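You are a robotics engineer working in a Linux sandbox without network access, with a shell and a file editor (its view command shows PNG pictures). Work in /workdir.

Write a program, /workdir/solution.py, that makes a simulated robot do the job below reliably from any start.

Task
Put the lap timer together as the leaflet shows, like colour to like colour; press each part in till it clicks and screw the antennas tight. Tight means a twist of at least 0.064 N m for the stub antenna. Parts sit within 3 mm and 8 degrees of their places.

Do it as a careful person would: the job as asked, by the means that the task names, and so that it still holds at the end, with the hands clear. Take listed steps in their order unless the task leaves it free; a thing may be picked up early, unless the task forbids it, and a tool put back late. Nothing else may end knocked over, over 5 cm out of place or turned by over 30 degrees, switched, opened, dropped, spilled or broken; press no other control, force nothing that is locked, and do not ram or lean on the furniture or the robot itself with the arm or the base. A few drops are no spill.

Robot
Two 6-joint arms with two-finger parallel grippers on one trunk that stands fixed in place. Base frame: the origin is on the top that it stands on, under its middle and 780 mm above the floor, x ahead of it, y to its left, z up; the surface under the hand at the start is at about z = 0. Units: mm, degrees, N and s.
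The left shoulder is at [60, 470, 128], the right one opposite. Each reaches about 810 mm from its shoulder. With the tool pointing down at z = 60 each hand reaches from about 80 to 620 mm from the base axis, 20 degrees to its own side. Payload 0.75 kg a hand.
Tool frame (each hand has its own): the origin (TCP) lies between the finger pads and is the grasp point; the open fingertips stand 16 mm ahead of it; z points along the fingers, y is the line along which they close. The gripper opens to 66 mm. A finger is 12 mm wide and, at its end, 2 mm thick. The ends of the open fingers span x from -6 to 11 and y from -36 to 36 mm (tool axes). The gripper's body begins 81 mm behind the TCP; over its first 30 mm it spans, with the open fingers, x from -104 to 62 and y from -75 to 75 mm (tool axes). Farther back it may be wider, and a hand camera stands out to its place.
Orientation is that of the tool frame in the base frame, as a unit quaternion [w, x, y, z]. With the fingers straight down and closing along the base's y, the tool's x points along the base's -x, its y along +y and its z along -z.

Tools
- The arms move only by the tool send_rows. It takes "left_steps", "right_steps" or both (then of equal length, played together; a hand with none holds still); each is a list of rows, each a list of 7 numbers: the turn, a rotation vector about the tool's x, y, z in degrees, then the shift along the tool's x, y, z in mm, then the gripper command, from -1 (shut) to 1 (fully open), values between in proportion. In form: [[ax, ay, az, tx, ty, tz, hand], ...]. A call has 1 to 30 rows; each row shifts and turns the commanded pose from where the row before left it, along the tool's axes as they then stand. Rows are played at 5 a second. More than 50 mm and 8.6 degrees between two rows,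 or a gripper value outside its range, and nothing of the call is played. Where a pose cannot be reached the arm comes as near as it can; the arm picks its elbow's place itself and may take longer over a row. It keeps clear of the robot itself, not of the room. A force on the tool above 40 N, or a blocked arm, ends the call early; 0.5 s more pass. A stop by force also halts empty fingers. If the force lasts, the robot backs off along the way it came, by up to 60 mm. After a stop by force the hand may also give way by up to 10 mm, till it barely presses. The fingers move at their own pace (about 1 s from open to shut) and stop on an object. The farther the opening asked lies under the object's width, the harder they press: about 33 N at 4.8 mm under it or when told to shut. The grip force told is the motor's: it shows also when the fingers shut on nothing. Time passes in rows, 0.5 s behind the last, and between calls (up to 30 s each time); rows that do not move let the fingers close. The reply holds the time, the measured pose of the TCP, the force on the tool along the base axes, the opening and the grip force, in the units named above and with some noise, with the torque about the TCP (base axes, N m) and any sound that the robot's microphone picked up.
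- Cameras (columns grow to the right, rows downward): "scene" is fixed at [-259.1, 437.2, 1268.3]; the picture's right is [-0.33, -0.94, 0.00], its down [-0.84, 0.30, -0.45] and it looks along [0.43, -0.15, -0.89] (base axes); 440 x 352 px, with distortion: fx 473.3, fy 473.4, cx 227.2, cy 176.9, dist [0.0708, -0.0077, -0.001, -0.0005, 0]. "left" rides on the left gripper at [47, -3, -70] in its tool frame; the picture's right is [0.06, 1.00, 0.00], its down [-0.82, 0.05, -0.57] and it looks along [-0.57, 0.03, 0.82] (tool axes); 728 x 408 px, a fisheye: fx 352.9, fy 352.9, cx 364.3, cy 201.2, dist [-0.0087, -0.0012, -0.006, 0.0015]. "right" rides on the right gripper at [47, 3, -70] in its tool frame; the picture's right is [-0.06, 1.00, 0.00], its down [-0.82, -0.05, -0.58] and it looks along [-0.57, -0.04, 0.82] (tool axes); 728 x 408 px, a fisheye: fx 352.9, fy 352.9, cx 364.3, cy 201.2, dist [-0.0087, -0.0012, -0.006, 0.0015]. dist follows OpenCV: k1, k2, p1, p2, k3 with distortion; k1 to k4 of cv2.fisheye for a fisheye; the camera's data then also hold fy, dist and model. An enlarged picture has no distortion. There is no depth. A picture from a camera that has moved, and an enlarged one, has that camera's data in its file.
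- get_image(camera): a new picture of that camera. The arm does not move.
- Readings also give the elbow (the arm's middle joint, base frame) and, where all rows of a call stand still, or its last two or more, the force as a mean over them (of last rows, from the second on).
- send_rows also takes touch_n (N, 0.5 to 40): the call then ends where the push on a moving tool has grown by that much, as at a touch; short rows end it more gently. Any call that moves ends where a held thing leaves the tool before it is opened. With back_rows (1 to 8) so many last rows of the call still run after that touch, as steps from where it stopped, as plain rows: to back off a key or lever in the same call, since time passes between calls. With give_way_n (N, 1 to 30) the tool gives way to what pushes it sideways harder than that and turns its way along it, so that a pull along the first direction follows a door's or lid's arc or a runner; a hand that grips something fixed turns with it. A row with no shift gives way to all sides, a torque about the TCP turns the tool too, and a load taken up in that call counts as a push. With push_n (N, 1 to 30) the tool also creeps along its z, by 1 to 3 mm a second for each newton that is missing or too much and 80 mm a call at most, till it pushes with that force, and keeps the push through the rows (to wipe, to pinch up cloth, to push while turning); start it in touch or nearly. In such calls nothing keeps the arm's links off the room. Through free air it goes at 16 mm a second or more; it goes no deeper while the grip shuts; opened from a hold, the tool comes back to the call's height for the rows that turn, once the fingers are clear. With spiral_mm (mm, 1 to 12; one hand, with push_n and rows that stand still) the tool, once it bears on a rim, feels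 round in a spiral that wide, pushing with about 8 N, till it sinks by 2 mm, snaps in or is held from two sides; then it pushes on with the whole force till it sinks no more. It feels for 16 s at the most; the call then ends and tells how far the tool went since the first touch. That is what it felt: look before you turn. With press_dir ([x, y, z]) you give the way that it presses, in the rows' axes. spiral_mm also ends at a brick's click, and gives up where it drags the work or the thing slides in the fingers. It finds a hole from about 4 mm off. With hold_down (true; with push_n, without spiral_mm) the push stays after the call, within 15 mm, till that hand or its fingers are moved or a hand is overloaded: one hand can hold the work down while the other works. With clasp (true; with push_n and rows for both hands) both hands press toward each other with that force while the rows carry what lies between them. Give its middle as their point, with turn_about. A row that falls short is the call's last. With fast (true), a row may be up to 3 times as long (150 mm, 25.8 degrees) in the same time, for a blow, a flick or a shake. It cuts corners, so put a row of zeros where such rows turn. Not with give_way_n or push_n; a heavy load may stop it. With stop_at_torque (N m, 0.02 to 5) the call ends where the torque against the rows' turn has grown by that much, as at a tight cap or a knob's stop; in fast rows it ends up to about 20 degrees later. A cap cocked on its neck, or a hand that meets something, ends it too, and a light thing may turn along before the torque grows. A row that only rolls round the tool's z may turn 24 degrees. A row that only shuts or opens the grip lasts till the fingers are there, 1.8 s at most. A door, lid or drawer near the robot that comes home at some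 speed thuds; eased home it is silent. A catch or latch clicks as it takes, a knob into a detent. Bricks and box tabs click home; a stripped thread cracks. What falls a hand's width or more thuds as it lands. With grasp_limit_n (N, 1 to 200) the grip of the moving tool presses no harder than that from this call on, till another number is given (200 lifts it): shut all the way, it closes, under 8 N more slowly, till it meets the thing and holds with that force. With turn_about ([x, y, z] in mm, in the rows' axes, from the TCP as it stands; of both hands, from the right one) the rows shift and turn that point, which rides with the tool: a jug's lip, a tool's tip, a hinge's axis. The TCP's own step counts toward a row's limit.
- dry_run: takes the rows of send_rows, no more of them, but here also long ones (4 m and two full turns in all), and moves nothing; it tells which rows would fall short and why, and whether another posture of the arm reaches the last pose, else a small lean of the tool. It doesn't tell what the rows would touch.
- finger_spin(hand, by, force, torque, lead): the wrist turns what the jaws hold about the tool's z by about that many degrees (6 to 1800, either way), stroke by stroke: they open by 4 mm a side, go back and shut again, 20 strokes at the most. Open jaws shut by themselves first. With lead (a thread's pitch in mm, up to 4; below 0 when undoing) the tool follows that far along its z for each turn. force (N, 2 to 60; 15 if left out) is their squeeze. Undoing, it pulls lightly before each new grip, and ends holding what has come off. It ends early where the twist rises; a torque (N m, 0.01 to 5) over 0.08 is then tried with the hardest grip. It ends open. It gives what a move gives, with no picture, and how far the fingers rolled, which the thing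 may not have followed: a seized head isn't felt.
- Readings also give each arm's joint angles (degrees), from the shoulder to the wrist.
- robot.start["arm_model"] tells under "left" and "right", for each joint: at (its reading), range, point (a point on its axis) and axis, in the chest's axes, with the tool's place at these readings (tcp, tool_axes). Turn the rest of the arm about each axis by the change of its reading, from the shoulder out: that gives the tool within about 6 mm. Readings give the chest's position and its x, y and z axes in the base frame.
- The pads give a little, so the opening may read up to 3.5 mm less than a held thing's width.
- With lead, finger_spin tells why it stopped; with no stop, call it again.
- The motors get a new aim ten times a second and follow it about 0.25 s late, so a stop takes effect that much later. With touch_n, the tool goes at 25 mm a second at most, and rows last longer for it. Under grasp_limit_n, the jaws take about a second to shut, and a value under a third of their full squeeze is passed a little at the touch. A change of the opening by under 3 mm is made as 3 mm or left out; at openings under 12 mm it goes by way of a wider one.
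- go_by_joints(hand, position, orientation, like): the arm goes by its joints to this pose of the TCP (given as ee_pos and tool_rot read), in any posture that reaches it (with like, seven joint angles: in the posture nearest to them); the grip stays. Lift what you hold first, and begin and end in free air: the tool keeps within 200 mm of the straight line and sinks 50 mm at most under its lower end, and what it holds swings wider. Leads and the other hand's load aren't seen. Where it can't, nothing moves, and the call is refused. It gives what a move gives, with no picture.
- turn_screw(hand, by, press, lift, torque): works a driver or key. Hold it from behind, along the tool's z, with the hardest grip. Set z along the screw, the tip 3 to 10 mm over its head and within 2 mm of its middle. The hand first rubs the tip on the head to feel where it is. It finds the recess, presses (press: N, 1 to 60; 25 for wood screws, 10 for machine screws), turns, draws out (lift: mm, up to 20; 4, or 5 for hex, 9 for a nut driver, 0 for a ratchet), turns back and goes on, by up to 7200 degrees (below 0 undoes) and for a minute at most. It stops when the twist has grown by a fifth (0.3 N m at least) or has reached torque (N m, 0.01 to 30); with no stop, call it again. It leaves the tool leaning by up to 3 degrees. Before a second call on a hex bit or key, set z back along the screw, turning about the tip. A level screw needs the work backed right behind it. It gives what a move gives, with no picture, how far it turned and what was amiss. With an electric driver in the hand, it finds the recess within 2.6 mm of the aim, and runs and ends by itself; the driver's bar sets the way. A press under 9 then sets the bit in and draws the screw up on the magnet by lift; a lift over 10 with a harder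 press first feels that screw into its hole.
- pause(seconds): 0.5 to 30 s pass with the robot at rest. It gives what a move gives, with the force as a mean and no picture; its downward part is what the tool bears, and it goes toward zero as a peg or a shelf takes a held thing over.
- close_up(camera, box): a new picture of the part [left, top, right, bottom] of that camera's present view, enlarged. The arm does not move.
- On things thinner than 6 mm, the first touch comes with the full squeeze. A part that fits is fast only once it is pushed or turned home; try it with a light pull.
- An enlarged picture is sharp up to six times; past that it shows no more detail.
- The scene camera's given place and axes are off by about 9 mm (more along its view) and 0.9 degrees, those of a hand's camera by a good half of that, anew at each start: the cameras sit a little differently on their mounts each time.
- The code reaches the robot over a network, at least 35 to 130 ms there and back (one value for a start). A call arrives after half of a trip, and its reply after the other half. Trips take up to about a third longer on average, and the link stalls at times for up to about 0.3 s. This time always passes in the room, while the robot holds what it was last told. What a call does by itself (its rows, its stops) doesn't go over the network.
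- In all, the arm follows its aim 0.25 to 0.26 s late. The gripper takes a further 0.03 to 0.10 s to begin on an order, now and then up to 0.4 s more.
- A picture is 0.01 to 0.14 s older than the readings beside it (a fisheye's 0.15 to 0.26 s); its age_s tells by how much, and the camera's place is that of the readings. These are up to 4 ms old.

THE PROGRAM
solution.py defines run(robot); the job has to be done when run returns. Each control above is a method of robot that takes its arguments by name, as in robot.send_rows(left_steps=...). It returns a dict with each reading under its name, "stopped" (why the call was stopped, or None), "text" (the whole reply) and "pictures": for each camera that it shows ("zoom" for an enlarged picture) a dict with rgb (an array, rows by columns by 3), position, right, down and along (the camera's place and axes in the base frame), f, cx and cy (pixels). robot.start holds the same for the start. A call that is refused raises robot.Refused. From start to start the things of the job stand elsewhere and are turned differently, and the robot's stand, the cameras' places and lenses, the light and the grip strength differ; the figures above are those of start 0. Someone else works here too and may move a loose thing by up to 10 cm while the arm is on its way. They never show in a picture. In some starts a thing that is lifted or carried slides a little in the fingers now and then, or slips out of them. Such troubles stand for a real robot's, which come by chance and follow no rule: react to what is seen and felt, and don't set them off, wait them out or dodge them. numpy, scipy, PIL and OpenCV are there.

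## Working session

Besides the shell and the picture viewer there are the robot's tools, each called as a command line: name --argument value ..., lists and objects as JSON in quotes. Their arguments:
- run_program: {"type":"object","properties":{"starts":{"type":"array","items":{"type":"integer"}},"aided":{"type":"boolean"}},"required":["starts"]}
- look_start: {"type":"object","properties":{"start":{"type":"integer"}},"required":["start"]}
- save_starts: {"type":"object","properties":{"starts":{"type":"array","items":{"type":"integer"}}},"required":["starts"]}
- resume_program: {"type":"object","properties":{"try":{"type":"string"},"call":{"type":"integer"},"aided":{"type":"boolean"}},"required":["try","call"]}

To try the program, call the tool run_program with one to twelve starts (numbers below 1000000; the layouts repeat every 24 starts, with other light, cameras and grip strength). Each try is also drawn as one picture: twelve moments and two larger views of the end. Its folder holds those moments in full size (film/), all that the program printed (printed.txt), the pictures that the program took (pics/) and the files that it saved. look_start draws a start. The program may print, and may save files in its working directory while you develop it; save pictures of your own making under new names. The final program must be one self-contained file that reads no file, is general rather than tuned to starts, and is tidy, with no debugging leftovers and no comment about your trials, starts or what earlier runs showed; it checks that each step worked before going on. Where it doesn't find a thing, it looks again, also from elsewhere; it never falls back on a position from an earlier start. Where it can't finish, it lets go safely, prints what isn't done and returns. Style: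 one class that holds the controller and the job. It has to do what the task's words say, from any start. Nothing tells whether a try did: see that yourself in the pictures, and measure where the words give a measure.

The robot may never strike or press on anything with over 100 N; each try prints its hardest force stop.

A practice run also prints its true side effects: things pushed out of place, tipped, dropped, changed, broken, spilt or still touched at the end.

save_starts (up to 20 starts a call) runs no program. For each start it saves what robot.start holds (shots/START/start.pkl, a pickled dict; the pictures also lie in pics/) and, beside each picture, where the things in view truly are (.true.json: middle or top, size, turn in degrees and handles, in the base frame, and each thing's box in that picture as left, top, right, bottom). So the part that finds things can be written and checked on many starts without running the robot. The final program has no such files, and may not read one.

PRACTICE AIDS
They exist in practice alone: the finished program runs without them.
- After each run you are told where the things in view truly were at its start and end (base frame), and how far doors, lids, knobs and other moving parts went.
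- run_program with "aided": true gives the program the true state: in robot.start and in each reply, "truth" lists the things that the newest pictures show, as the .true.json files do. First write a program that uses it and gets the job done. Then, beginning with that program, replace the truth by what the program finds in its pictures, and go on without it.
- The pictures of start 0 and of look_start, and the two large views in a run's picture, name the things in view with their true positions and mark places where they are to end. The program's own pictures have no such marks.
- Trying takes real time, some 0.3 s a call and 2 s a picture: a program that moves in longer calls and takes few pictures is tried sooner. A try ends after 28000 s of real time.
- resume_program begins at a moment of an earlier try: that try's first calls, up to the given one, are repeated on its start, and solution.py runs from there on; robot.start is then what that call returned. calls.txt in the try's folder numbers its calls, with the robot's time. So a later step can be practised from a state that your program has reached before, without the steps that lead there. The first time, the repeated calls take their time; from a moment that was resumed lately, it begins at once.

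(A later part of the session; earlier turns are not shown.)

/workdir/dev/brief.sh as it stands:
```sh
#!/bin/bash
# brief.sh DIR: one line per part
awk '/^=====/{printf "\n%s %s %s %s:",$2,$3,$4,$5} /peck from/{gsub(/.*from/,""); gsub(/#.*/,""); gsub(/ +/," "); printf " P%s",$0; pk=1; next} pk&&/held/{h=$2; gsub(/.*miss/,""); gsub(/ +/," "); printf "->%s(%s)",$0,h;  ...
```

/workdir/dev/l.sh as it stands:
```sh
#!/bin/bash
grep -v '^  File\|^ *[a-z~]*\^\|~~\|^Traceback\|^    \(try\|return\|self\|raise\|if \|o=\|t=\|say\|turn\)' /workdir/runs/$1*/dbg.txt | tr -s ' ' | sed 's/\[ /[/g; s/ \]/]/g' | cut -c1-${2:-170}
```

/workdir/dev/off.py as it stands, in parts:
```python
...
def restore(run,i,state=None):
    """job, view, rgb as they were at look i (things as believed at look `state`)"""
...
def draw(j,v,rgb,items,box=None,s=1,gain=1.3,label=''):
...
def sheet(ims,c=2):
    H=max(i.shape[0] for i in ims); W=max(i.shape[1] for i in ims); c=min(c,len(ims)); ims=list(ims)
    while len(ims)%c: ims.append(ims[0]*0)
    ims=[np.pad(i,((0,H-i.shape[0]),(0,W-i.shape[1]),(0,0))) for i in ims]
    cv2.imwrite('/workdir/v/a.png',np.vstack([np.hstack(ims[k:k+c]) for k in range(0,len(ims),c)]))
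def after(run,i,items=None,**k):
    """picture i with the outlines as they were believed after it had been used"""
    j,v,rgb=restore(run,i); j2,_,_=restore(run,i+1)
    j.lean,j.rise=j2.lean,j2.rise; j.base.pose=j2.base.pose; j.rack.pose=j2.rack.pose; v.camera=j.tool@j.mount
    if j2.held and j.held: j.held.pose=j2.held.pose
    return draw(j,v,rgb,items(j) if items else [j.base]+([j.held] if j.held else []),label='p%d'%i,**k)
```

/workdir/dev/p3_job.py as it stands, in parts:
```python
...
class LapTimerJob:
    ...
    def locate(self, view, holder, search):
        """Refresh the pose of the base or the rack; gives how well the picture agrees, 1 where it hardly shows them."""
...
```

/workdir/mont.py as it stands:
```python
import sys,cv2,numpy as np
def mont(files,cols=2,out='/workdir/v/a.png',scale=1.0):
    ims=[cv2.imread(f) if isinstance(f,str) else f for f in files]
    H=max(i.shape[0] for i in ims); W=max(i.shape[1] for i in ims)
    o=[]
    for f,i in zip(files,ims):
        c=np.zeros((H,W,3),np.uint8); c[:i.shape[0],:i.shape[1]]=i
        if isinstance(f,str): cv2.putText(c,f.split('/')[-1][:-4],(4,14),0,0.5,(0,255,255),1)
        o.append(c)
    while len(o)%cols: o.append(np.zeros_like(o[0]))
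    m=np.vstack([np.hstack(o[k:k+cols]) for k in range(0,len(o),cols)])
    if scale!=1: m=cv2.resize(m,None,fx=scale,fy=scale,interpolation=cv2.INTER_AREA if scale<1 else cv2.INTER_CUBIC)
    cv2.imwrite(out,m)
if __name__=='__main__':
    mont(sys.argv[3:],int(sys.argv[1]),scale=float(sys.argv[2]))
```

```bash
cd /workdir/dev; ./l.sh 037_start29 | awk '/===== hood/{c++} c==1' | head -50; echo ------; ./l.sh 037_start40 | awk '/===== hood/{c++} c==1||c==2' | head -60
```

```text
===== hood #377 p99
 grip cost 7 tool [281.6 482.2 59.8 -0.3 0.5 -31.9] open 40 0.1s
 travelled 5s #379 t 549.4 tool [281.3 479.2 142.6 -2.7 1.2 -32.1] F [0.61, 0.13, -3.95] T [0.07, -0.18, -0.02] w 40.0 elb 467.2
 p99 base 0.65 97 [349.2 295.6 3.4] lean [-0.3 1.] rise 5.2 multi 0.57 
 p99 rack 1.00 0 [319.9 96.3 -1.] lean [-0.3 1.] rise 5.2 
 p100 seek hood 0.73 [274.7 494. 5.4 1.1 1.3 57.8] 1s
 grip cost 2 tool [277.4 493.1 71.4 -0.1 1.6 -32.2] open 40 0.0s
 travelled 2s #382 t 552.4 tool [279.4 493.1 159.5 0. 0.7 -32.2] F [0.41, -0.3, -3.79] T [-0.06, -0.08, 0.01] w 40.0 elb 462.9
 p101 sight 0.84/769 0.68/790 [280.7 490.1 4.9 1.1 1.2 57.7]
 p102 sight 0.82/773 0.65/771 [281. 489.8 5.4 1. 1.1 57.6]
 p103 sight 0.82/705 0.64/720 [280.9 489.9 5.6 1.2 1.1 57.7]
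 grip #390 t 561.8 tool [282.7 488.3 70. -0.1 1.4 -32.3] F [-0.05, 0.34, 2.99] T [-0.08, 0.06, 0.03] w 15.2 elb 468.0
 travelled 10s #395 t 570.5 tool [246.1 289.8 126.5 -1.8 -1.3 -86.6] F [0.0, -0.78, 1.39] T [0.2, 0.13, -0.03] w 15.2 elb 489.1
 p104 base 0.77 142 [341.1 298.1 2.8] lean [-1.1 -0.2] rise 0.8 
 held 0.85 0.86/5 [0.3 -0.5 -65.1 -0.3 0.2 90.] miss [-79.4 -7.1 46.] h 46.0
 p105 base 1.00 0 [341.1 298.1 2.8] lean [-1.1 -0.2] rise 0.8 
 held 0.91 0.91/5 [0.1 -0.1 -64.9 0.2 0.2 89.9] miss [-2.4 -1.7 50.4] h 50.4
 p106 base 1.00 0 [341.1 298.1 2.8] lean [-1.8 0.3] rise -0.7 
 held 0.91 0.91/5 [0.1 -0.1 -64.9 0.2 0.2 89.9] miss [-2.7 -1. 21.4] h 21.4
 p107 base 1.00 41 [341.1 298.1 2.8] lean [-1.8 0.3] rise -0.7 
 held 0.89 0.89/5 [0.1 -0.2 -65. 0.1 0.2 90.] miss [-4.6 -0.8 6.1] h 6.1
 peck from [-2.9 -2.4 8.1] #408
 p108 base 1.00 45 [341.1 298.1 2.8] lean [-1.8 0.3] rise -0.7 
 held 0.87 0.87/5 [0.1 -0.1 -65. 0.1 0.2 90.1] miss [-0.2 -3.3 -3.4] h -3.4
 p109 base 1.00 44 [341.1 298.1 2.8] lean [-1.8 0.3] rise -0.7 
 held 0.88 0.88/5 [0.1 -0.1 -65. 0.1 0.2 90.1] miss [-0. -3.3 -3.4] h -3.4
 peck from [-2.5 -2.3 8.6] #417
 p110 base 1.00 47 [341.1 298.1 2.8] lean [-1.8 0.3] rise -0.7 
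 held 0.84 0.84/5 [-0.2 0. -65. 0.5 0.3 90.2] miss [-2.8 -3. -2.5] h -2.5
 p111 base 1.00 49 [341.1 298.1 2.8] lean [-1.8 0.3] rise -0.7 
 held 0.82 0.82/5 [-0.5 0.1 -65.1 0.8 0.5 90.4] miss [-0.9 -3.5 -3.3] h -3.3
 peck from [-1.8 -2.7 7.8] #429
 p112 base 1.00 45 [341.1 298.1 2.8] lean [-1.8 0.3] rise -0.7 
 held 0.82 0.82/5 [-0.6 0.2 -65. 0.9 0.5 90.4] miss [-1.1 -3.4 -2.6] h -2.6
 p113 base 1.00 46 [341.1 298.1 2.8] lean [-1.8 0.3] rise -0.7 
 held 0.83 0.83/5 [-0.8 0.2 -65.1 1.1 0.6 90.4] miss [-0.8 -3.4 -3.] h -3.0
 peck from [-2.6 -4.6 9.2] #441
 p114 base 1.00 47 [341.1 298.1 2.8] lean [-1.8 0.3] rise -0.7 
 held 0.82 0.82/5 [-0.7 0.3 -65.1 1.1 0.5 90.3] miss [-1.6 -3.2 -2.9] h -2.9
 p115 base 0.36 38 [341.1 298.1 2.8] lean [-1.8 0.3] rise -0.7 multi 0.36 FAILED
 p115 seek base 0.00 None 0s
 held 0.82 0.82/5 [-0.7 0.3 -65.1 1.1 0.5 90.2] miss [-0.9 -3.4 -3.1] h -3.1
 peck from [-2.5 -2.5 8.2] #452
 p116 base 1.00 49 [341.1 298.1 2.8] lean [-1.8 0.3] rise -0.7 
 held 0.83 0.83/5 [-0.5 0.2 -65. 0.9 0.5 90.3] miss [-0.5 -3.6 -2.7] h -2.7
 p117 base 1.00 44 [341.1 298.1 2.8] lean [-1.8 0.3] rise -0.7 
 held 0.82 0.82/5 [-0.5 0.2 -65. 0.8 0.5 90.3] miss [-0.1 -3.5 -3.5] h -3.5
 peck from [-3. -3. 8.2] #464
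 p118 base 1.00 48 [341.1 298.1 2.8] lean [-1.8 0.3] rise -0.7 
 held 0.83 0.83/5 [-0.4 0.1 -65. 0.7 0.5 90.3] miss [-0.3 -3.4 -3.1] h -3.1
------
===== hood #360 p91
 grip cost 5 tool [295.9 550.2 60.8 0.5 -0.6 -99.4] open 40 0.1s
 travelled 4s #362 t 447.0 tool [297. 545.7 142.4 -0.4 -1.3 -99.5] F [-3.64, -0.81, -2.31] T [0.0, -0.16, 0.02] w 39.9 elb 461.2
 p91 base 0.62 356 [282.3 299.1 -1.6] lean [-2. -2.6] rise -0.5 
 p91 rack 0.85 229 [245.9 93.3 -0.8] lean [-2.1 -2.6] rise -0.5 
 p92 seek hood 0.88 [291.6 550.7 1.1 0.7 0.2 -10.] 0s
 grip cost 5 tool [291.6 548.9 67.1 0.4 0.7 -100.] open 40 0.0s
 travelled 2s #365 t 449.7 tool [292.2 547.1 153.6 1.1 0.4 -100.2] F [0.63, 0.48, -3.37] T [0.02, -0.17, 0.01] w 39.9 elb 459.0
 p93 sight 0.86/839 [291.6 550.7 1. 0.7 0.3 -10.2]
 p94 sight 0.85/781 [292.6 550.6 1.3 0.8 0.2 -10.4]
 p95 sight 0.84/739 0.66/706 [292.9 549.6 1.2 0.7 0. -10.6]
 p96 sight 0.82/745 0.65/716 [293. 549.8 1.3 0.7 0. -10.6]
 p97 sight 0.83/706 0.65/669 [292.6 549.3 1.8 0.6 0.2 -10.7]
 grip #385 t 470.1 tool [292.2 548.3 67.6 0.3 1. -100.5] F [-2.54, -0.73, -0.12] T [-0.07, -0.04, 0.02] w 15.4 elb 471.1
 travelled 11s #390 t 479.4 tool [181.3 298.9 137.3 -0.3 -0.4 -91.5] F [2.56, -3.83, 5.62] T [0.15, 0.12, 0.06] w 15.4 elb 529.1
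 p98 base 0.70 273 [297.8 299.5 -1.5] lean [-2.5 -2.] rise -0.5 
 held 0.68 0.87/13 SLID[-0.1 -0.3 1.4 1.1 8.2 -0.4] [-8.2 -1.4 -66.6 5.4 7.1 90.3] miss [-102.4 4.2 53.2] h 53.2
 p99 base 1.00 0 [297.8 299.5 -1.5] lean [-2.5 -2.] rise -0.5 
 held 0.86 0.86/5 [-11.2 -1.6 -65.1 7.7 9.6 89.5] miss [-2.1 3.5 53.7] h 53.7
 p100 base 1.00 0 [297.8 299.5 -1.5] lean [-2.5 -2.] rise -0.5 
 held 0.85 0.86/5 [-11.2 -1.5 -65.2 7.7 9.6 89.5] miss [-3.9 0.7 22.5] h 22.5
 p101 base 0.14 48 [297.8 299.5 -1.5] lean [-2.5 -2.1] rise 0.3 multi 0.14 FAILED
 p101 seek base 0.00 None 0s
TROUBLE the base is not where it was
===== hood #401 p102
 travelled 5s #403 t 498.8 tool [297.9 299.7 204.8 -0. -0.6 -35.] F [-3.7, 3.03, -4.05] T [-0.12, -0.1, -0.02] w 15.4 elb 471.0
 p102 seek base 0.00 None 0s
 p102 rack 0.93 283 [260.1 95.4 0.3] lean [-2.7 -2.2] rise -1.1 
 p102 seek base 0.00 None 0s
 travelled 4s #405 t 502.2 tool [298.3 299.5 201.8 -0. -0.1 35.3] F [-1.96, 1.57, -1.32] T [-0.09, -0.06, -0.03] w 15.4 elb 469.0
 p103 seek base 0.00 None 0s
 p103 rack 0.84 196 [261.2 92.6 -0.5] lean [-3.2 -2.5] rise -0.3 
 p103 seek base 0.00 None 0s
 travelled 5s #407 t 506.5 tool [297.3 298. 199.2 0.3 0. -70.] F [1.46, -1.17, 0.95] T [0.07, 0.05, 0.03] w 15.4 elb 467.9
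 p104 seek base 0.00 None 0s
 p104 rack 0.86 81 [259.5 94. -0.1] lean [-2.6 -2.2] rise -1.1 
 p104 seek base 0.00 None 0s
 travelled 6s #409 t 509.1 tool [300.8 290.9 196.7 0.5 0.4 -35.3] F [-3.57, 3.24, -3.36] T [0.03, -0.01, -0.01] w 15.4 elb 462.9
 p105 seek base 0.00 None 0s
 p105 rack 0.93 277 [259.9 94.6 0.1] lean [-2.7 -2.3] rise -1.1 
 p105 seek base 0.00 None 0s
 travelled 4s #411 t 511.6 tool [203.8 160.4 199.6 -0.3 -0.7 -34.9] F [-2.11, 5.37, -4.2] T [-0.13, 0.0, -0.04] w 15.4 elb 422.9
 p106 seek base 0.52 [303.1 298. -1.9 -1.1 -0.9 -0.6] 5s
 p106 rack 1.00 0 [259.9 94.6 0.1] lean [-2.9 -2.9] rise -0.5 
 p106 seek base 0.52 [303.1 298. -1.9 -1.1 -0.9 -0.6] 5s
 travelled 12s #413 t 523.7 tool [298.6 29.7 202.6 0.9 -0. -35.1] F [-4.56, 8.39, -4.68] T [-0.11, -0.13, 0.04] w 15.4 elb 275.0
 p107 seek base 0.25 [295.6 297.9 -1.1 0.1 1.2 5.] 2s
 p107 rack 1.00 0 [259.9 94.6 0.1] lean [-2.4 -2.9] rise -1.5 
 p107 seek base 0.25 [295.6 297.9 -1.1 0.1 1.2 5.] 2s
 travelled 6s #415 t 529.2 tool [401.3 59.4 185. 5.1 -12.9 -34.8] F [7.04, -10.01, 1.11] T [0.04, 0.13, 0.04] w 15.4 elb 289.9
 p108 seek base 0.00 None 0s
 p108 rack 1.00 0 [259.9 94.6 0.1] lean [-2.4 -2.3] rise -0.5 
 p108 seek base 0.00 None 0s
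 travelled 3s #417 t 531.8 tool [400.4 229.8 202.1 -1. -0.6 -35.2] F [6.92, -5.11, -0.26] T [-0.06, -0.17, 0.03] w 15.4 elb 398.0
 p109 seek base 0.00 None 0s
 p109 rack 0.92 234 [261. 93.4 0.2] lean [-2.7 -2.5] rise -0.6 
 p109 seek base 0.00 None 0s
 travelled 3s #419 t 534.9 tool [301.8 457.9 198.8 -1.4 -1.1 -0.1] F [4.87, -0.07, -0.08] T [0.06, -0.17, 0.02] w 15.4 elb 474.0
 p110 seek base 0.45 [291.8 297.4 -1.1 0.9 -1. -1.2] 10s
 p110 rack 0.72 263 [253.9 89.9 -0.2] lean [-3.4 -2.3] rise -5.0 
```

```bash
cd /workdir/dev; ./l.sh 037_start56 | awk '/===== hood/{c++} c==1||c==2' | head -40; for n in 33 35 42 57 68 70; do echo "## $n"; ./brief.sh ../runs/037_start$n | grep hood | cut -c1-700; done
```

```text
===== hood #425 p114
 grip cost 12 tool [340.7 552.1 61.3 0.1 -0.1 -100.6] open 40 0.1s
 travelled 8s #427 t 600.1 tool [340. 547.3 146.9 -1.6 -1.9 -100.5] F [-5.03, -1.66, -2.5] T [0.02, -0.18, 0.03] w 39.9 elb 471.1
 p114 base 0.51 365 [271.6 307.2 -7.2] lean [-3.1 0.8] rise -1.4 multi 0.51 
 p114 rack 0.74 214 [239.5 97.3 -10.2] lean [-3.3 0.7] rise -1.2 
 p115 seek hood 0.90 [330.9 553.9 0.6 0.6 -0.8 167.9] 1s
 grip cost 5 tool [331.1 552.2 66.5 0.1 0.7 -102.1] open 40 0.0s
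 travelled 3s #430 t 603.5 tool [330.9 552.8 151.9 0.6 0.4 -102.6] F [5.54, 1.87, 0.63] T [-0.05, -0.14, 0.02] w 39.9 elb 468.0
 p116 sight 0.81/781 0.67/768 [331.3 552.8 0.7 1.4 -0.2 167.5]
 p117 sight 0.78/773 0.69/719 [331.7 552.5 0.7 1.4 0.2 167.2]
 p118 sight 0.77/718 0.64/718 [332.3 552.7 1.3 1.2 -0. 166.8]
 p119 sight 0.77/718 0.65/703 [332.2 552.8 1.7 1.2 -0. 166.9]
 p120 sight 0.79/716 0.64/721 [332.2 552.7 1.7 1.3 -0. 166.8]
 grip #443 t 616.6 tool [332.1 551.9 67.8 -0.5 0.6 -103.6] F [6.08, 1.24, -0.3] T [0.03, 0.21, 0.03] w 15.3 elb 478.0
 travelled 8s #447 t 624.2 tool [172.8 318.3 137.1 1.6 -0.7 -98.4] F [9.24, 0.47, 2.75] T [0.36, -0.51, -0.83] w 20.8 elb 558.0
 p121 base 0.14 243 [271.6 307.2 -7.2] lean [-2.4 0.6] rise -0.6 multi 0.14 FAILED
 p121 seek base 0.08 [338.1 288.5 -0.5 1.2 1.1 124.6] 4s
TROUBLE the base is not where it was
===== hood #448 p122
 ! call 449 ['stopped in row 7: the force on the tool passed its limit at 43 N (the readings are from after the stop)']
TROUBLE the arm met something on its way
## 33
hood #356 p91 : SLID P [-2.5 -2.2 7.9] -> [3.9 1.2 1.8] h 1.8(0.96) P [-2.3 -3.5 8.6] -> [ 3.1 -0.6 1.9] h 1.9(0.89) P [-0.2 -3. 8.4] -> [1.8 0.8 1.7] h 1.7(0.84) P [-3.6 -2.6 7.8] -> [ 1.8 -1. 1.9] h 1.9(0.83) P [-1.7 -1.3 8.2] -> [ 4.7 -0.1 2.3] h 2.3(0.76) P [-2.1 -3.5 8.2] -> [ 4.8 -0.4 2.9] h 2.9(0.81) P [-2.1 -2.4 8.1] -> [ 6.9 -1.2 2.6] h 2.6(0.78) P [-3.7 -2.2 7.6] -> [ 2.8 -1.7 3.1] h 3.1(0.81) TROUBLE the hood did not go into its place
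hood #465 p110 : SLID P [-2.6 -3.1 8.8] -> [ 4.8 0.7 -1.9] h -1.9(0.81) P [-1.6 -1. 7.7] -> [ 3.9 1.9 -2.7] h -2.7(0.84) P [-0.2 -2.2 8.8] -> [ 6.7 -1.1 -0.1] h -0.1(0.79) P [-3.3 -2.9 8.3] -> [ 2.2 0.5 -2. ] h -2.0(0.79) [! call 519 ['stopped in row 9: the force on the tool passed its limit at 44 N (the reading] TROUBLE the hood sticks in the mouth of its seat
hood #522 p120 : SLID P [-2.8 -2.7 8.1] -> [ 3.7 2. -3.5] h -3.5(0.87) seat 0.51 728 [-14.7 1.5 8.5 -4.3 -0.6 179.4] off 3.6 TROUBLE the hood did not click
hood #558 p128 : P [-2.3 -2.6 7.9] -> [ 0.8 -3. -2.1] h -2.1(0.95) snap seat 0.97 877 [-17.4 -0.1 10.5 -0.1 0.2 -0. ] off 0.1
## 35
hood #430 p110 : F TROUBLE the base is not where it was
hood #466 p121 : P [-2.7 -2.5 8.1] -> [ 0.9 4.5 -2.4] h -2.4(0.95) P [-2.2 -2.1 8.1] -> [ 0.9 2.1 -6.9] h -6.9(0.58) snap seat 0.94 867 [ -17.4 -0. 10.5 -0.2 -0. -180. ] off 0.1
## 42
hood #311 p84 : P [-2.1 -2.6 7.7] -> [ 0.7 -0. -3.4] h -3.4(0.88) snap seat 0.93 887 [-17.4 -0. 10.5 0. 0.2 0. ] off 0.1
## 57
hood #334 p80 : P [-2.1 -2.6 8.1] -> [ 0.8 0.3 -4.4] h -4.4(0.87) snap seat 0.93 878 [ -17.4 -0. 10.6 -0.6 -0. -180. ] off 0.1
## 68
hood #324 p87 : P [-2.8 -2.9 8.4] -> [ 0.4 0.4 -4.4] h -4.4(0.88) snap seat 0.93 874 [-17.5 -0. 10.5 -0. 0.3 0. ] off 0.2
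## 70
hood #389 p102 : P [-2.3 -2.6 8.4] -> [ 0.7 -0.3 -1.9] h -1.9(0.82) snap seat 0.90 876 [-17.4 0. 10.6 0. 0.7 0.1] off 0.2
```

```bash
cd /workdir/dev; cat > t.py <<'E'
from off import *
ims=[after('037_start29',i,s=0.62) for i in (104,106,107,108)]
ims+=[after('037_start40',i,s=0.62) for i in (98,)]
j,v,rgb=restore('037_start40',101); ims.append(draw(j,v,rgb,[j.base,j.held],s=0.62,label='40 p101'))
print(rgb.shape)
sheet(ims,2)
E
python3 t.py
```

```text
(728, 728, 3)
```

View /workdir/v/a.png

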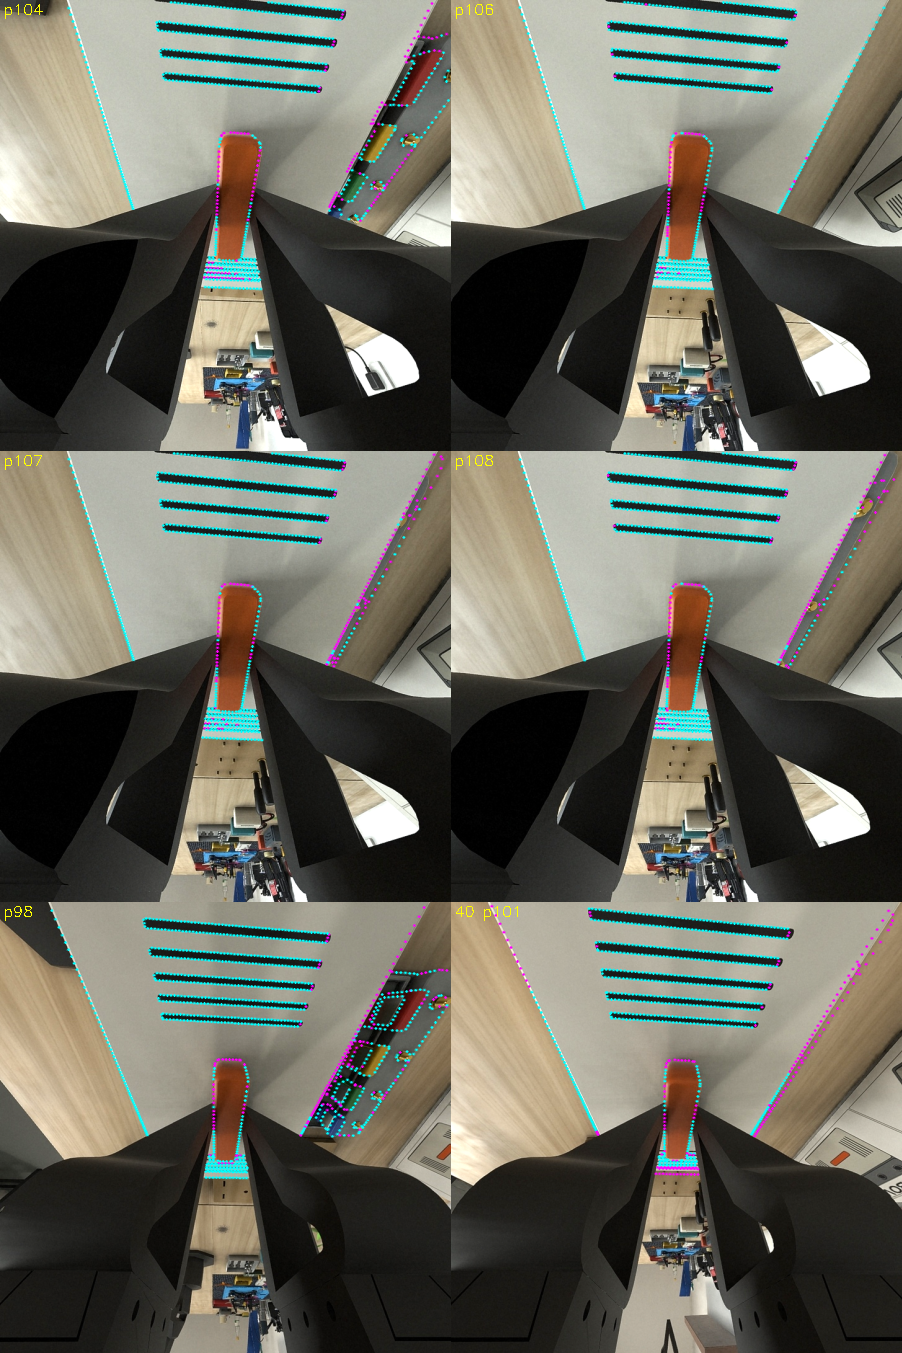

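```bash
cd /workdir/dev; ./l.sh 037_start53 | awk '/===== processor/{c++} c==1||c==2' | head -40; echo; ./l.sh 037_start61 | awk '/===== processor/{c++} c==1||c==2' | head -40;  ./l.sh 037_start53 | head -22
```

```text
===== processor #155 p41
 grip cost 1 tool [296.3 128.5 46. 0. 0. -2.2] open 66 0.0s
 travelled 7s #158 t 210.8 tool [297.2 127.8 104.8 -0.7 -0.3 -2.2] F [0.39, -0.88, 2.49] T [0.16, 0.12, -0.03] w 65.9 elb 359.0
 p41 rack 0.64 488 [325.9 82.8 -2.1] lean [-1.6 -0.8] rise 2.5 
 p41 sight 0.66/354 0.85/314 [305.7 117.6 9.9 -16.2 -19. -4.6]
 p42 sight 0.24/441 0.41/471 None
TROUBLE the processor is not where it was
===== processor #162 p43
 travelled 2s #163 t 217.6 tool [301.2 119.2 200.9 0.6 -0.8 -35.4] F [-3.74, 5.79, -2.38] T [-0.12, -0.15, 0.03] w 65.9 elb 363.2
 p43 base 0.83 509 [337.2 296.5 2.1] lean [-1.2 -0.3] rise 0.6 
 p43 rack 0.67 660 [326.4 84.3 -2.1] lean [-1.3 -0.3] rise 0.7 
 p43 seek processor 0.35 [341.8 292.4 20.5 124.9 -5.5 126.6] 0s
 travelled 4s #165 t 221.3 tool [305.8 117.9 201.2 -0. 0.1 34.6] F [-3.67, 4.69, -1.45] T [0.13, 0.07, -0.01] w 65.9 elb 361.8
 p44 base 0.69 345 [336. 294.9 1.7] lean [-1. -0.3] rise 0.9 
 p44 rack 0.58 664 [325.3 82.2 -2.] lean [-0.9 -0.3] rise 0.9 multi 0.58 
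 p44 seek processor 0.00 None 0s
 travelled 4s #167 t 225.9 tool [307.3 115.9 200.2 -0.3 -0.3 -69.1] F [0.97, -1.23, 1.76] T [0.09, 0.02, -0.01] w 65.9 elb 361.1
 p45 base 0.70 326 [337.7 296. 2.] lean [-1.3 -0.2] rise 1.1 
 p45 rack 0.54 641 [327.1 84.2 -2.3] lean [-1.4 -0.3] rise 1.0 multi 0.54 
 p45 seek processor 0.42 [443. -341.2 4.8 8.9 -90.1 9.2] 0s
 travelled 3s #169 t 228.9 tool [301.7 288.9 197.1 -0.1 0.6 -35.6] F [4.88, -3.41, 2.11] T [0.08, 0.19, 0.02] w 65.9 elb 465.9
 p46 base 0.80 564 [345.3 294.5 2.1] lean [-1.6 -0.8] rise 0.5 
 p46 rack 0.80 427 [334.2 83.7 -2.1] lean [-1.6 -0.7] rise 0.5 
 p46 seek processor 0.03 [352.8 275.5 14.5 8. 89.7 -8.1] 0s
 travelled 3s #171 t 231.8 tool [196.9 161.4 202.3 0.4 -0.4 -35.] F [-2.49, 5.14, -2.87] T [-0.2, -0.01, -0.02] w 65.9 elb 433.1
 p47 base 0.80 421 [341.6 302. 2.2] lean [-1. -0.6] rise 1.6 
 p47 rack 0.72 592 [328.6 88.8 -2.1] lean [-1.1 -0.7] rise 1.6 
 p47 seek processor 0.01 [367.4 322.5 17.4 49.4 80.2 -48.8] 0s
 travelled 3s #173 t 234.6 tool [300.7 28.7 198. 0.3 0.4 -35.] F [-4.67, 8.56, -3.43] T [-0.12, -0.14, -0.01] w 65.9 elb 286.0
 p48 base 0.76 350 [332.3 295.4 2.3] lean [-1.3 -0.4] rise 1.1 
 p48 rack 0.55 666 [322.6 82.5 -1.9] lean [-1.1 -0.5] rise 1.2 multi 0.55 
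 p48 seek processor 0.00 None 0s
 travelled 3s #175 t 237.7 tool [449.6 113.2 200.7 -12.3 -2.6 -34.3] F [-7.26, 6.44, -2.93] T [0.12, 0.04, 0.0] w 65.9 elb 346.0
 p49 base 0.50 88 [333.9 302. 2.7] lean [0.3 1.5] rise 8.2 multi 0.50 
 p49 rack 0.62 464 [324.2 80.1 -2.] lean [0.4 1.4] rise 8.1 
 p49 seek processor 0.00 None 0s
 travelled 3s #177 t 240.1 tool [402.8 227.7 185.8 -3.1 -0.9 -35.3] F [7.28, -4.85, 1.45] T [0.05, 0.22, 0.04] w 65.9 elb 402.9
 p50 base 0.69 366 [340.3 290. 2.1] lean [-1.6 -0.1] rise -0.1 
 p50 rack 0.50 541 [329.9 80.4 -2.] lean [-1.5 -0.1] rise -0.2 multi 0.50 
 p50 seek processor 0.28 [336.8 272. 26.1 -126.4 -2. -126.3] 1s

===== processor #162 p44
 grip cost 2 tool [258.3 118.9 46. 0. 0. -0.1] open 66 0.0s
 travelled 6s #165 t 220.8 tool [260.6 118.6 102.6 -0.5 -0.3 0.5] F [-0.08, 0.28, 2.4] T [0.16, -0.01, -0.02] w 65.7 elb 361.1
 p44 rack 0.62 478 [289.2 76.8 0.2] lean [-1.6 -0.6] rise 2.3 
 p44 sight 0.67/361 0.84/235 [264. 118.5 6.2 -0.4 -11.1 0.1]
 p45 sight 0.41/394 0.21/387 None
TROUBLE the processor is not where it was
===== processor #169 p46
 travelled 3s #170 t 227.5 tool [261.4 117.6 209.7 -0.1 0.5 -35.1] F [-3.22, 5.24, -2.48] T [-0.15, -0.14, 0.0] w 65.7 elb 379.1
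 p46 base 0.82 517 [293.7 294. -1.2] lean [-1.9 -0.2] rise 3.1 
 p46 rack 0.61 672 [286.8 78.1 0.4] lean [-1.9 -0.] rise 2.6 
 p46 seek processor 0.20 [342.4 289.5 18.9 1.2 -90.2 -0.8] 0s
 travelled 4s #172 t 231.1 tool [264.3 116.6 202. 0. 0.3 34.8] F [-1.28, 2.22, 0.1] T [-0.15, -0.13, -0.01] w 65.7 elb 374.9
 p47 base 0.65 371 [294.4 292.4 -1.4] lean [-1.6 -0.1] rise 2.6 
 p47 rack 0.55 673 [288. 76.2 0.3] lean [-1.5 -0.] rise 2.4 multi 0.55 
 p47 seek processor 0.00 None 0s
 travelled 5s #174 t 235.8 tool [264.6 119.4 196.2 -0.2 0.7 -69.6] F [1.16, -2.21, 0.51] T [-0.23, -0.02, 0.0] w 65.7 elb 375.1
 p48 base 0.69 365 [294.8 294.2 -1.5] lean [-2. -0.2] rise 2.3 
 p48 rack 0.55 626 [288.3 78.9 0.4] lean [-1.9 -0.2] rise 2.0 multi 0.55 
 p48 seek processor 0.18 [343.9 275. 18.6 -0.6 -90. -0.8] 0s
 travelled 3s #176 t 238.9 tool [301.7 288.5 196.3 0.3 0.4 -35.4] F [4.65, -3.43, 1.76] T [0.16, 0.14, 0.03] w 65.7 elb 465.8
 p49 base 0.77 570 [293.2 292.7 -1.] lean [-1.8 -0.4] rise -0.8 
 p49 rack 0.71 492 [287.3 79.1 0.1] lean [-1.6 -0.4] rise -0.8 
 p49 seek processor 0.04 [310.9 248.1 13.5 -67.4 70.9 67.8] 0s
 travelled 3s #178 t 241.8 tool [197.8 163.1 205.4 -0.3 -0. -34.5] F [-2.19, 4.15, -2.6] T [-0.03, 0.04, 0.01] w 65.7 elb 435.0
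 p50 base 0.82 510 [295.2 294.4 -1.1] lean [-1.6 -0.2] rise 2.4 
 p50 rack 0.69 569 [287.8 78.3 0.3] lean [-1.6 -0.3] rise 2.5 
 p50 seek processor 0.00 None 0s
 travelled 3s #180 t 244.5 tool [300.2 25. 198.9 0.2 0.4 -34.8] F [-4.19, 7.79, -3.19] T [-0.13, -0.16, 0.02] w 65.7 elb 282.9
 p51 base 0.66 346 [293.8 290.9 -0.9] lean [-1.8 -0.7] rise 1.6 
 p51 rack 0.49 642 [288.9 76.6 0.2] lean [-1.8 -0.8] rise 1.7 multi 0.49 
 p51 seek processor 0.00 None 0s
 travelled 6s #184 t 249.5 tool [448.3 107.7 188.8 -13.7 -4.1 -35.] F [10.48, -8.56, 2.99] T [0.09, 0.19, -0.04] w 65.7 elb 342.1
 p52 base 1.00 0 [293.8 290.9 -0.9] lean [-1. -0.7] rise 2.4 
 p52 rack 0.68 380 [290.8 80.1 0.3] lean [-0.8 -0.2] rise 3.6 
 p52 seek processor 0.54 [358.8 -364.2 3.1 -123.7 10.2 125.4] 1s
 travelled 5s #188 t 254.2 tool [398.4 230.8 194.5 -0.7 0.6 -35.] F [6.99, -5.28, 1.86] T [0.07, 0.21, -0.01] w 65.7 elb 402.1
 p53 base 0.65 400 [291.9 295.3 -1.1] lean [-1.5 0.6] rise -2.0 
 p53 rack 0.55 453 [288.6 83.5 0.5] lean [-1.2 0.3] rise -2.3 multi 0.55 
 p53 seek processor 0.25 [306.6 254.6 26.3 -70.6 -68.8 -70.5] 0s
mount 0.98 [-6.4 4.2 3.7 0.5 -0.1 -0.3]
 p1 seek base 0.77 [350.7 298.5 -1.6 2.7 -0.8 2.8] 4s
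 p1 base 0.76 626 [347.2 285.9 2.8] lean [-2.9 0.1] rise -3.8 
 p1 seek rack 0.73 [334.9 76.2 4. -0.5 0.8 -1.1] 3s
 p1 rack 0.72 391 [338.6 78.3 -1.1] lean [-2.3 -0.5] rise -4.9 
 p2 base 0.64 398 [341.5 298.4 2.1] lean [-1. -1.1] rise -3.8 
 p2 rack 0.63 430 [329.5 86. -1.2] lean [-1. -1.3] rise -3.5 
 p3 base 0.82 640 [337.6 292.7 3.2] lean [-0.5 -1.] rise -1.3 
 p3 rack 0.54 497 [326.7 79.8 -0.9] lean [-0.5 -1.] rise -1.1 multi 0.54 
 p4 base 0.83 678 [341.4 289. 3.] lean [-0.5 0.] rise 0.7 
 p4 rack 0.57 445 [329.5 80.9 -1.] lean [0.4 1.5] rise 8.3 multi 0.42 
 p4 seek beeper 1.00 [227.6 272. -1.2 0.1 0.2 -0.2] 2s
 p4 seek beeper 0.93 [217.8 280. -0.3 0.2 0.4 -0.2] 2s
 p4 seek beeper 0.95 [214.3 274.2 -1.1 -0.3 0.2 0.1] 2s
 p4 seek beeper 0.34 [360.5 300.4 21.1 -7.1 89.2 7.2] 1s
 p4 seek cell 0.73 [209.4 153.8 9.2 0.3 0.2 155.4] 0s
 p4 seek cell 0.67 [200.7 162.5 7.5 -0. -0.1 156.8] 0s
 p4 seek cell 0.78 [441.2 10.5 8. 0.3 1.4 163.7] 0s
 p4 seek cell 0.72 [445.3 10.9 8.2 -0. 0.4 164.2] 0s
 p4 seek cell 0.73 [209.4 153.8 9.2 0.3 0.2 155.4] 0s
 p4 seek cell 0.67 [200.7 162.5 7.5 -0. -0.1 156.8] 0s
 p4 seek cell 0.72 [197.3 156. 3.2 -0.1 0.3 156.] 0s
```

```bash
cd /workdir/dev; cat > t.py <<'E'
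from off import *
ims=[]
for run,i in (('037_start53',41),('037_start61',44)):
    j,v,rgb=restore(run,i); j.locate(v,j.rack,70); ims.append(draw(j,v,rgb,[j.rack,j.parts[4]],s=0.65,label=run))
    j,v,rgb=restore(run,i+1); ims.append(draw(j,v,rgb,[],s=0.65,label=run))
    print(j.gain)
sheet(ims,2)
E
python3 t.py
```

```text
[1.2 1.1 1.2]
[1. 1. 1.]
```

View /workdir/v/a.png

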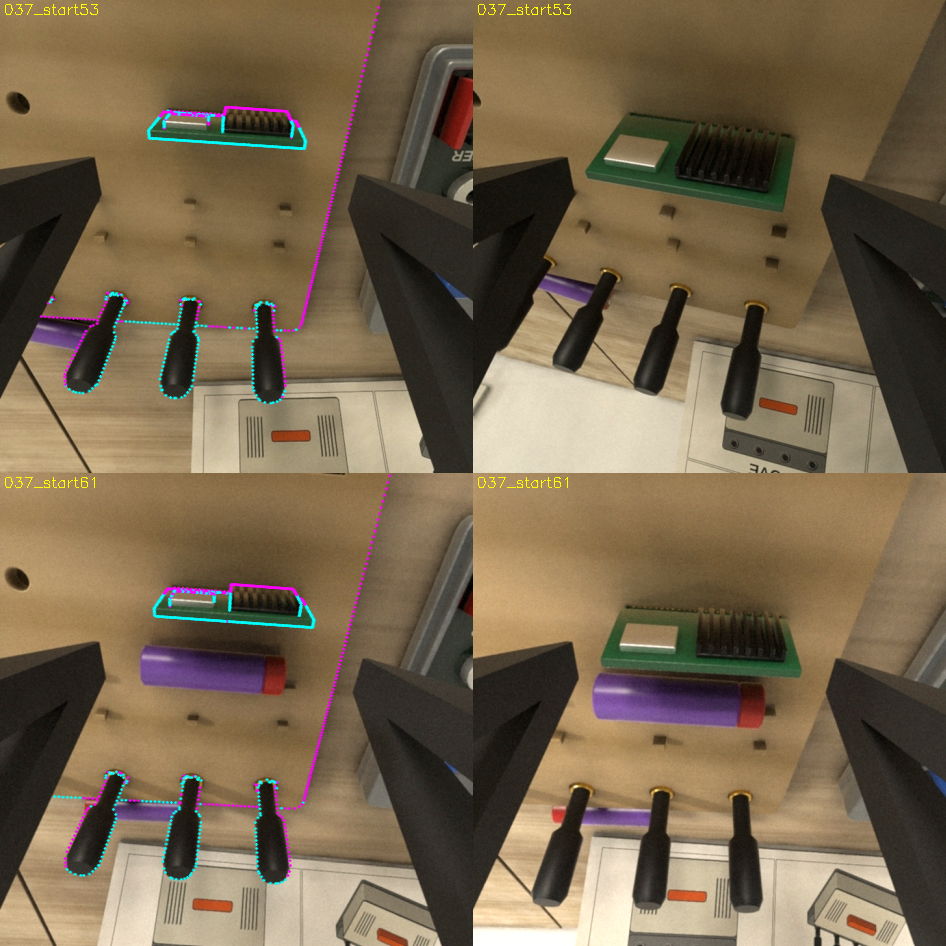

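```bash
cd /workdir/dev; ./l.sh 037_start37 150| awk '/===== cell/{c++} c>=1' | grep -v 'held\|peck' | head -120
```

```text
===== cell #245 p63
 grip cost 10 tool [288.5 109. 35.4 -0.2 0.5 -91.4] open 40 0.2s
 travelled 5s #247 t 331.9 tool [291.7 110.5 128.6 -0.3 -0.7 -90.9] F [-3.58, 5.51, -1.27] T [-0.11, -0.12, 0.01] w 40.3 elb 354.1
 p63 base 0.55 181 [293.4 296.3 -1.9] lean [-1.5 -0.8] rise 2.0 multi 0.55 
 p63 rack 0.65 505 [289.1 77.5 -0.] lean [-1.5 -0.8] rise 1.5 
 p64 seek cell 0.95 [288. 110.3 20. 0.2 5.6 179.3] 0s
 grip cost 36 tool [288. 112. 30.9 -2.7 2.9 89.4] open 40 0.1s
 travelled 6s #250 t 338.4 tool [289.2 114.5 109.3 -1.9 2.2 88.8] F [4.26, -6.6, 0.08] T [0.18, 0.05, -0.06] w 40.3 elb 357.2
 p65 sight 0.92/351 [289.2 113.3 22. 0.2 6. 179.3]
 p66 sight 0.86/446 [289.3 114.1 22.6 0.2 5.9 179.3]
 p67 sight 0.79/552 0.80/570 [289.1 112.8 23.5 0.1 1.8 179.3]
 p68 sight 0.87/537 [289.8 114.6 23. 0.2 4.1 179.3]
 grip #264 t 352.9 tool [289.6 114.6 34.5 -0.5 0.8 89.4] F [0.71, -1.05, 3.12] T [-0.02, 0.1, 0.03] w 17.0 elb 330.0
 travelled 11s #268 t 363.0 tool [241.9 336.8 76.2 -1.5 -0.9 -92.4] F [0.6, 0.38, 2.15] T [0.07, 0.19, 0.04] w 17.0 elb 487.0
 p69 base 0.64 160 [288.1 296. -2.3] lean [-1.3 -0.6] rise 0.4 
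 p70 base 0.56 154 [288.5 295.9 -2.3] lean [-1.3 -0.7] rise 0.4 multi 0.56 
 p71 base 0.53 139 [288.2 296.1 -2.3] lean [-1.2 -0.7] rise 0.3 multi 0.53 
 p72 base 0.48 122 [287.9 296.2 -2.3] lean [-1.4 -0.7] rise 0.4 multi 0.48 
 before #282 t 381.3 tool [238.4 336.5 44.7 -2.7 -2.6 -92.3] F [-2.2, -3.1, -1.1] T [-0.25, -0.05, 0.09] w 17.0 elb 476.9
 ! call 283 ['heard: snap', "stopped in row 18: touch"]
 pushed #284 t 388.0 tool [240. 336.5 31.9 -2.3 -3.5 -92.4] F [-0.45, 0.09, -4.91] T [-0.18, -0.17, -0.03] w 17.0 elb 473.1
 p73 base 0.63 239 [288.2 296.3 -2.4] lean [-1.3 -0.4] rise 0.6 
 seat 0.98 288 [-51.4 39.6 24.2 3. -0. 0.1] off 0.9
===== cell #288 p74
 grip cost 242 SHOVE 119 tool [401.4 19.5 21.5 -9.5 0.3 -178.4] open 0 7.4s
 ! call 290 ['left hand out of reach, approached as far as the arm can: row 14 (row 14: the arm is stretched; short by 15.0 mm and 3.0 degrees)']
 ! call 291 ['left hand out of reach, approached as far as the arm can: row 2 (row 2: the arm is stretched; short by 14.0 mm and 3.0 degrees)']
 travelled 11s #291 t 406.4 tool [410. 29.8 118.2 -8.3 -0.5 -176.2] F [-3.9, 3.6, 0.3] T [-0.14, -0.16, 0.06] w 0.0 elb 248.0
 p74 base 0.59 234 [290.1 297.2 -2.1] lean [-1.3 -0.1] rise 1.3 multi 0.59 
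 p74 rack 0.59 386 [289.7 79.4 0.3] lean [-1.2 0.] rise 1.9 multi 0.59 
 p75 seek cell 0.81 [398.8 65.6 9.1 -1. -2.2 1.6] 0s
 grip cost 504 SHOVE -99 tool [394.7 107.7 23.5 -5.9 -1.8 -178.4] open 0 11.6s
 travelled 9s #294 t 419.4 tool [400.2 106.7 96.7 -7.5 -0.6 -178.4] F [7.32, -7.49, -0.27] T [0.11, 0.14, 0.04] w 0.0 elb 316.9
 p76 sight 0.63/357 0.78/374 [399.7 67.6 12.9 4.3 -2.2 -0.]
 p77 sight 0.69/421 0.62/425 [399.4 66.4 11. 3.4 -2.2 -0.1]
 p78 sight 0.65/277 0.56/297 [399.2 64.1 9.2 3.1 -2.2 -0.2]
 p79 sight 0.70/269 0.60/263 [399. 64.4 9. 2.7 -2.2 -0.2]
 p80 sight 0.68/277 0.58/268 [398.9 64.3 9.1 2.3 -2.2 0.1]
 ! call 319 ['left hand out of reach, approached as far as the arm can: row 3 (row 3: the arm is stretched; short by 18.0 mm and 0.0 degrees)']
===== cell #319 p81
 grip cost 40 tool [397.6 -37.1 21.4 16.1 -12.5 -89.4] open 27 0.2s
 ! call 320 ['left hand out of reach, approached as far as the arm can: row 2 (row 2: the arm is stretched; short by 18.0 mm and 0.0 degrees)']
 travelled 11s #323 t 459.9 tool [371.8 -38.2 92. 16.4 -11.8 -89.4] F [7.99, -16.49, 0.4] T [0.21, 0.0, 0.09] w 26.9 elb 219.9
 p81 base 1.00 0 [290.1 297.2 -2.1] lean [-1.2 0.] rise 1.9 
 p81 rack 0.23 420 [289.7 79.4 0.3] lean [-1.2 0.] rise 1.9 multi 0.07 FAILED
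 p82 seek cell 0.00 None 0s
 p82 seek cell 0.28 [402.1 60.2 3.4 -1.3 -1.2 -179.3] 0s
TROUBLE the cell is not where it was
===== cell #326 p83
 travelled 4s #327 t 466.8 tool [402.9 14.9 180.8 -13.4 -3.6 -34.7] F [6.29, -7.94, 1.04] T [-0.14, -0.26, 0.04] w 65.9 elb 286.1
 p83 base 1.00 0 [290.1 297.2 -2.1] lean [-1.2 0.] rise 1.9 
 p83 rack 0.29 508 [289.7 79.4 0.3] lean [-1.2 0.] rise 1.9 multi 0.29 FAILED
 p83 seek cell 0.79 [398.1 64.9 10. 0.6 -0. 1.] 0s
 grip cost 605 SHOVE -99 tool [395.1 106.7 25.7 -9.3 0.8 -178.8] open 0 8.6s
 travelled 12s #330 t 482.4 tool [404.4 107. 109.6 -9.1 0.7 -178.7] F [6.91, -6.35, 1.09] T [0.08, 0.2, 0.01] w 0.0 elb 314.9
 p84 base 0.44 244 [290.2 298.3 -1.9] lean [-1.2 -0.3] rise 1.8 multi 0.44 
 p84 rack 0.17 272 [289.7 79.4 0.3] lean [-1.2 -0.3] rise 1.8 multi 0.17 FAILED
 p85 seek cell 0.90 [398.9 65.4 9.6 3.2 1.8 0.1] 0s
 grip cost 482 SHOVE -99 tool [397.1 106.5 27.3 -12.2 4.9 -179.3] open 0 14.5s
 travelled 9s #333 t 494.6 tool [410.6 100.9 118.7 -11.2 4.1 -179.5] F [-6.9, 6.97, -1.66] T [-0.17, -0.07, 0.04] w 0.0 elb 302.9
 p86 sight 0.90/358 [399.1 65.5 10.1 2.7 1.8 -0.]
 p87 sight 0.88/433 [399.3 66.3 10.2 1.5 1.8 0.4]
 p88 sight 0.92/275 [399.9 64. 11.2 1.4 1.8 0.3]
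 p89 sight 0.92/267 [400. 63.9 11.3 1.2 1.8 0.3]
 p90 sight 0.90/281 [400.1 64.7 11.2 1.2 1.7 0.4]
 ! call 358 ['left hand out of reach, approached as far as the arm can: row 2 (row 2: the arm is stretched; short by 17.0 mm and 0.0 degrees)']
===== cell #358 p91
 grip cost 22 tool [397.5 -36.6 21.8 12.1 -10.2 -89.2] open 40 0.1s
 ! call 359 ['left hand out of reach, approached as far as the arm can: row 2 (row 2: the arm is stretched; short by 20.0 mm and 0.0 degrees)']
 travelled 13s #362 t 535.6 tool [377.9 -37.1 95.7 12.7 -8.8 -89.3] F [5.97, -10.89, -0.85] T [0.23, 0.05, 0.03] w 40.0 elb 214.0
 p91 base 1.00 0 [290.2 298.3 -1.9] lean [-1.2 0.] rise 1.9 
 p91 rack 0.33 428 [289.7 79.4 0.3] lean [-1.2 0.] rise 1.9 multi 0.33 FAILED
 p92 seek cell 0.90 [401.5 -48.6 4.1 1.7 -0.1 1.] 0s
 grip cost 39 tool [401.4 -45.7 14.7 -8.3 8. 90.7] open 40 0.2s
 ! call 365 ['left hand out of reach, approached as far as the arm can: row 2 (row 2: the arm is stretched; short by 13.0 mm and 0.0 degrees)']
 travelled 14s #368 t 548.2 tool [400.7 -29.7 90. -7.2 8.1 90.7] F [10.61, -13.48, 0.28] T [0.15, 0.15, -0.03] w 40.0 elb 243.1
 p93 sight 0.95/372 [401. -44.7 5.8 3.1 -0.1 0.5]
 p94 sight 0.90/400 [401.5 -44.8 6.5 2.5 -0.1 0.5]
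 p95 sight 0.83/571 0.70/588 [402. -44.7 7.5 0.8 -0.1 0.5]
 p96 sight 0.83/566 0.59/586 [402.1 -44.9 7.7 0.4 -0.1 0.5]
 p97 sight 0.84/588 0.59/611 [401.8 -44.8 7.5 0.5 -0.1 0.5]
TROUBLE the hand did not get to the cell
===== cell #390 p98
 grip cost 51 tool [401.8 -43.6 18.4 -8.9 -9.1 -89.2] open 40 0.2s
 ! call 391 ['left hand out of reach, approached as far as the arm can: row 4 (row 4: the arm is stretched; short by 23.0 mm and 0.0 degrees)']
 travelled 12s #394 t 584.1 tool [400.9 -27.7 89.6 -8.7 -7.9 -88.9] F [6.73, -9.27, 1.77] T [0.24, 0.06, 0.0] w 40.0 elb 248.0
 p98 base 1.00 0 [290.2 298.3 -1.9] lean [-1.2 0.] rise 1.9 
 p98 rack 0.16 410 [289.7 79.4 0.3] lean [-1.2 0.] rise 1.9 multi 0.16 FAILED
 p99 seek cell 0.87 [400.1 -46.7 7.2 1.1 0. 0.6] 0s
 grip cost 49 tool [394.9 -48. 19.1 19.7 -17.8 -88.2] open 27 0.3s
 travelled 3s #397 t 587.8 tool [358. -51. 97. 19.3 -18. -89.] F [1.86, -4.38, -1.07] T [-0.18, 0.01, -0.08] w 26.9 elb 222.0
 p100 sight 0.96/350 [402. -48.1 5.8 1.5 0. 1.1]
 p101 sight 0.93/448 [401.7 -47.9 7. 2. 0. 1.3]
 p102 sight 0.77/531 0.75/548 [401.5 -47.7 8.3 2.7 0. 1.6]
 BEARS [5.6, -14.8, 13.2] #414
 p103 sight 0.79/532 0.76/547 [401.5 -47.7 8.2 2.8 0. 1.7]
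 grip #416 t 609.0 tool [392.5 -49.7 19.3 21.2 -16.1 -88.2] F [0.42, -7.01, 11.78] T [0.06, 0.14, 0.07] w 17.0 elb 207.0
 ! call 418 ['left hand out of reach, approached as far as the arm can: row 3 (row 3: the arm is stretched; short by 12.0 mm and 0.0 degrees)']
 travelled 8s #420 t 617.2 tool [237.3 261.3 76.4 -0.5 -0.6 -91.9] F [0.21, -0.36, 2.25] T [0.13, 0.18, 0.02] w 17.0 elb 456.0
 p104 base 0.73 216 [289.4 296. -2.2] lean [-1.4 -0.5] rise 1.0 
 p105 base 0.63 161 [289.6 296.1 -2.2] lean [-1.4 -0.6] rise 0.9 
 p106 base 0.56 146 [289.6 296.1 -2.3] lean [-1.4 -0.6] rise 1.2 multi 0.56 
 p107 base 0.56 145 [289.6 296.3 -2.3] lean [-1.6 -0.7] rise 1.4 multi 0.56 
 before #432 t 633.8 tool [235.4 257.9 44.2 -1.7 -1.7 -92.7] F [-0.9, 1.1, -1.0] T [-0.2, -0.06, 0.05] w 17.0 elb 438.9
 ! call 433 ['heard: snap', "stopped in row 22: touch"]
 pushed #434 t 641.7 tool [237.8 257.5 31.3 -2.1 -3.8 -92.8] F [-1.86, 1.42, 2.68] T [-0.03, -0.14, -0.03] w 17.0 elb 436.0
 p108 base 0.70 265 [289.1 296.3 -2.3] lean [-1.7 -0.5] rise 1.3 
 seat 0.99 300 [-51.4 -38.4 24.3 3.1 24. 0.5] off 0.9
===== hood #438 p109
 grip cost 3 tool [322.6 479. 60.3 -1.9 0.7 -20.] open 40 0.1s
 travelled 5s #440 t 651.7 tool [324. 479.4 146.2 -2.7 0.6 -20.5] F [-4.44, -0.3, -2.22] T [-0.01, -0.18, 0.01] w 40.0 elb 468.9
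 p109 base 0.63 329 [286.1 296. -2.3] lean [-0.8 0.2] rise 0.8 
 p109 rack 1.00 0 [289.7 79.4 0.3] lean [-0.8 0.2] rise 0.8 
 p110 seek hood 0.95 [318.4 480.1 1.3 0.3 0.4 69.4] 1s
 grip cost 2 tool [319.9 479.7 67.3 -0.1 0.5 -20.6] open 40 0.0s
 travelled 2s #443 t 654.3 tool [320.8 479.7 153. -0.3 0.4 -20.3] F [5.21, 0.57, -0.12] T [-0.06, -0.16, 0.02] w 40.0 elb 469.1
 p111 sight 0.96/744 [318.7 479.8 1.2 0.2 0.3 69.4]
 p112 sight 0.84/776 0.66/778 [318.5 479.5 1.1 0.2 0.5 69.3]
 p113 sight 0.85/727 [318.2 479.8 1.5 0.5 0.3 69.5]
 grip #454 t 666.6 tool [320.6 478.1 66.8 -0. 0.3 -20.5] F [1.42, 0.09, -0.49] T [-0.05, 0.05, 0.03] w 15.4 elb 469.9
```

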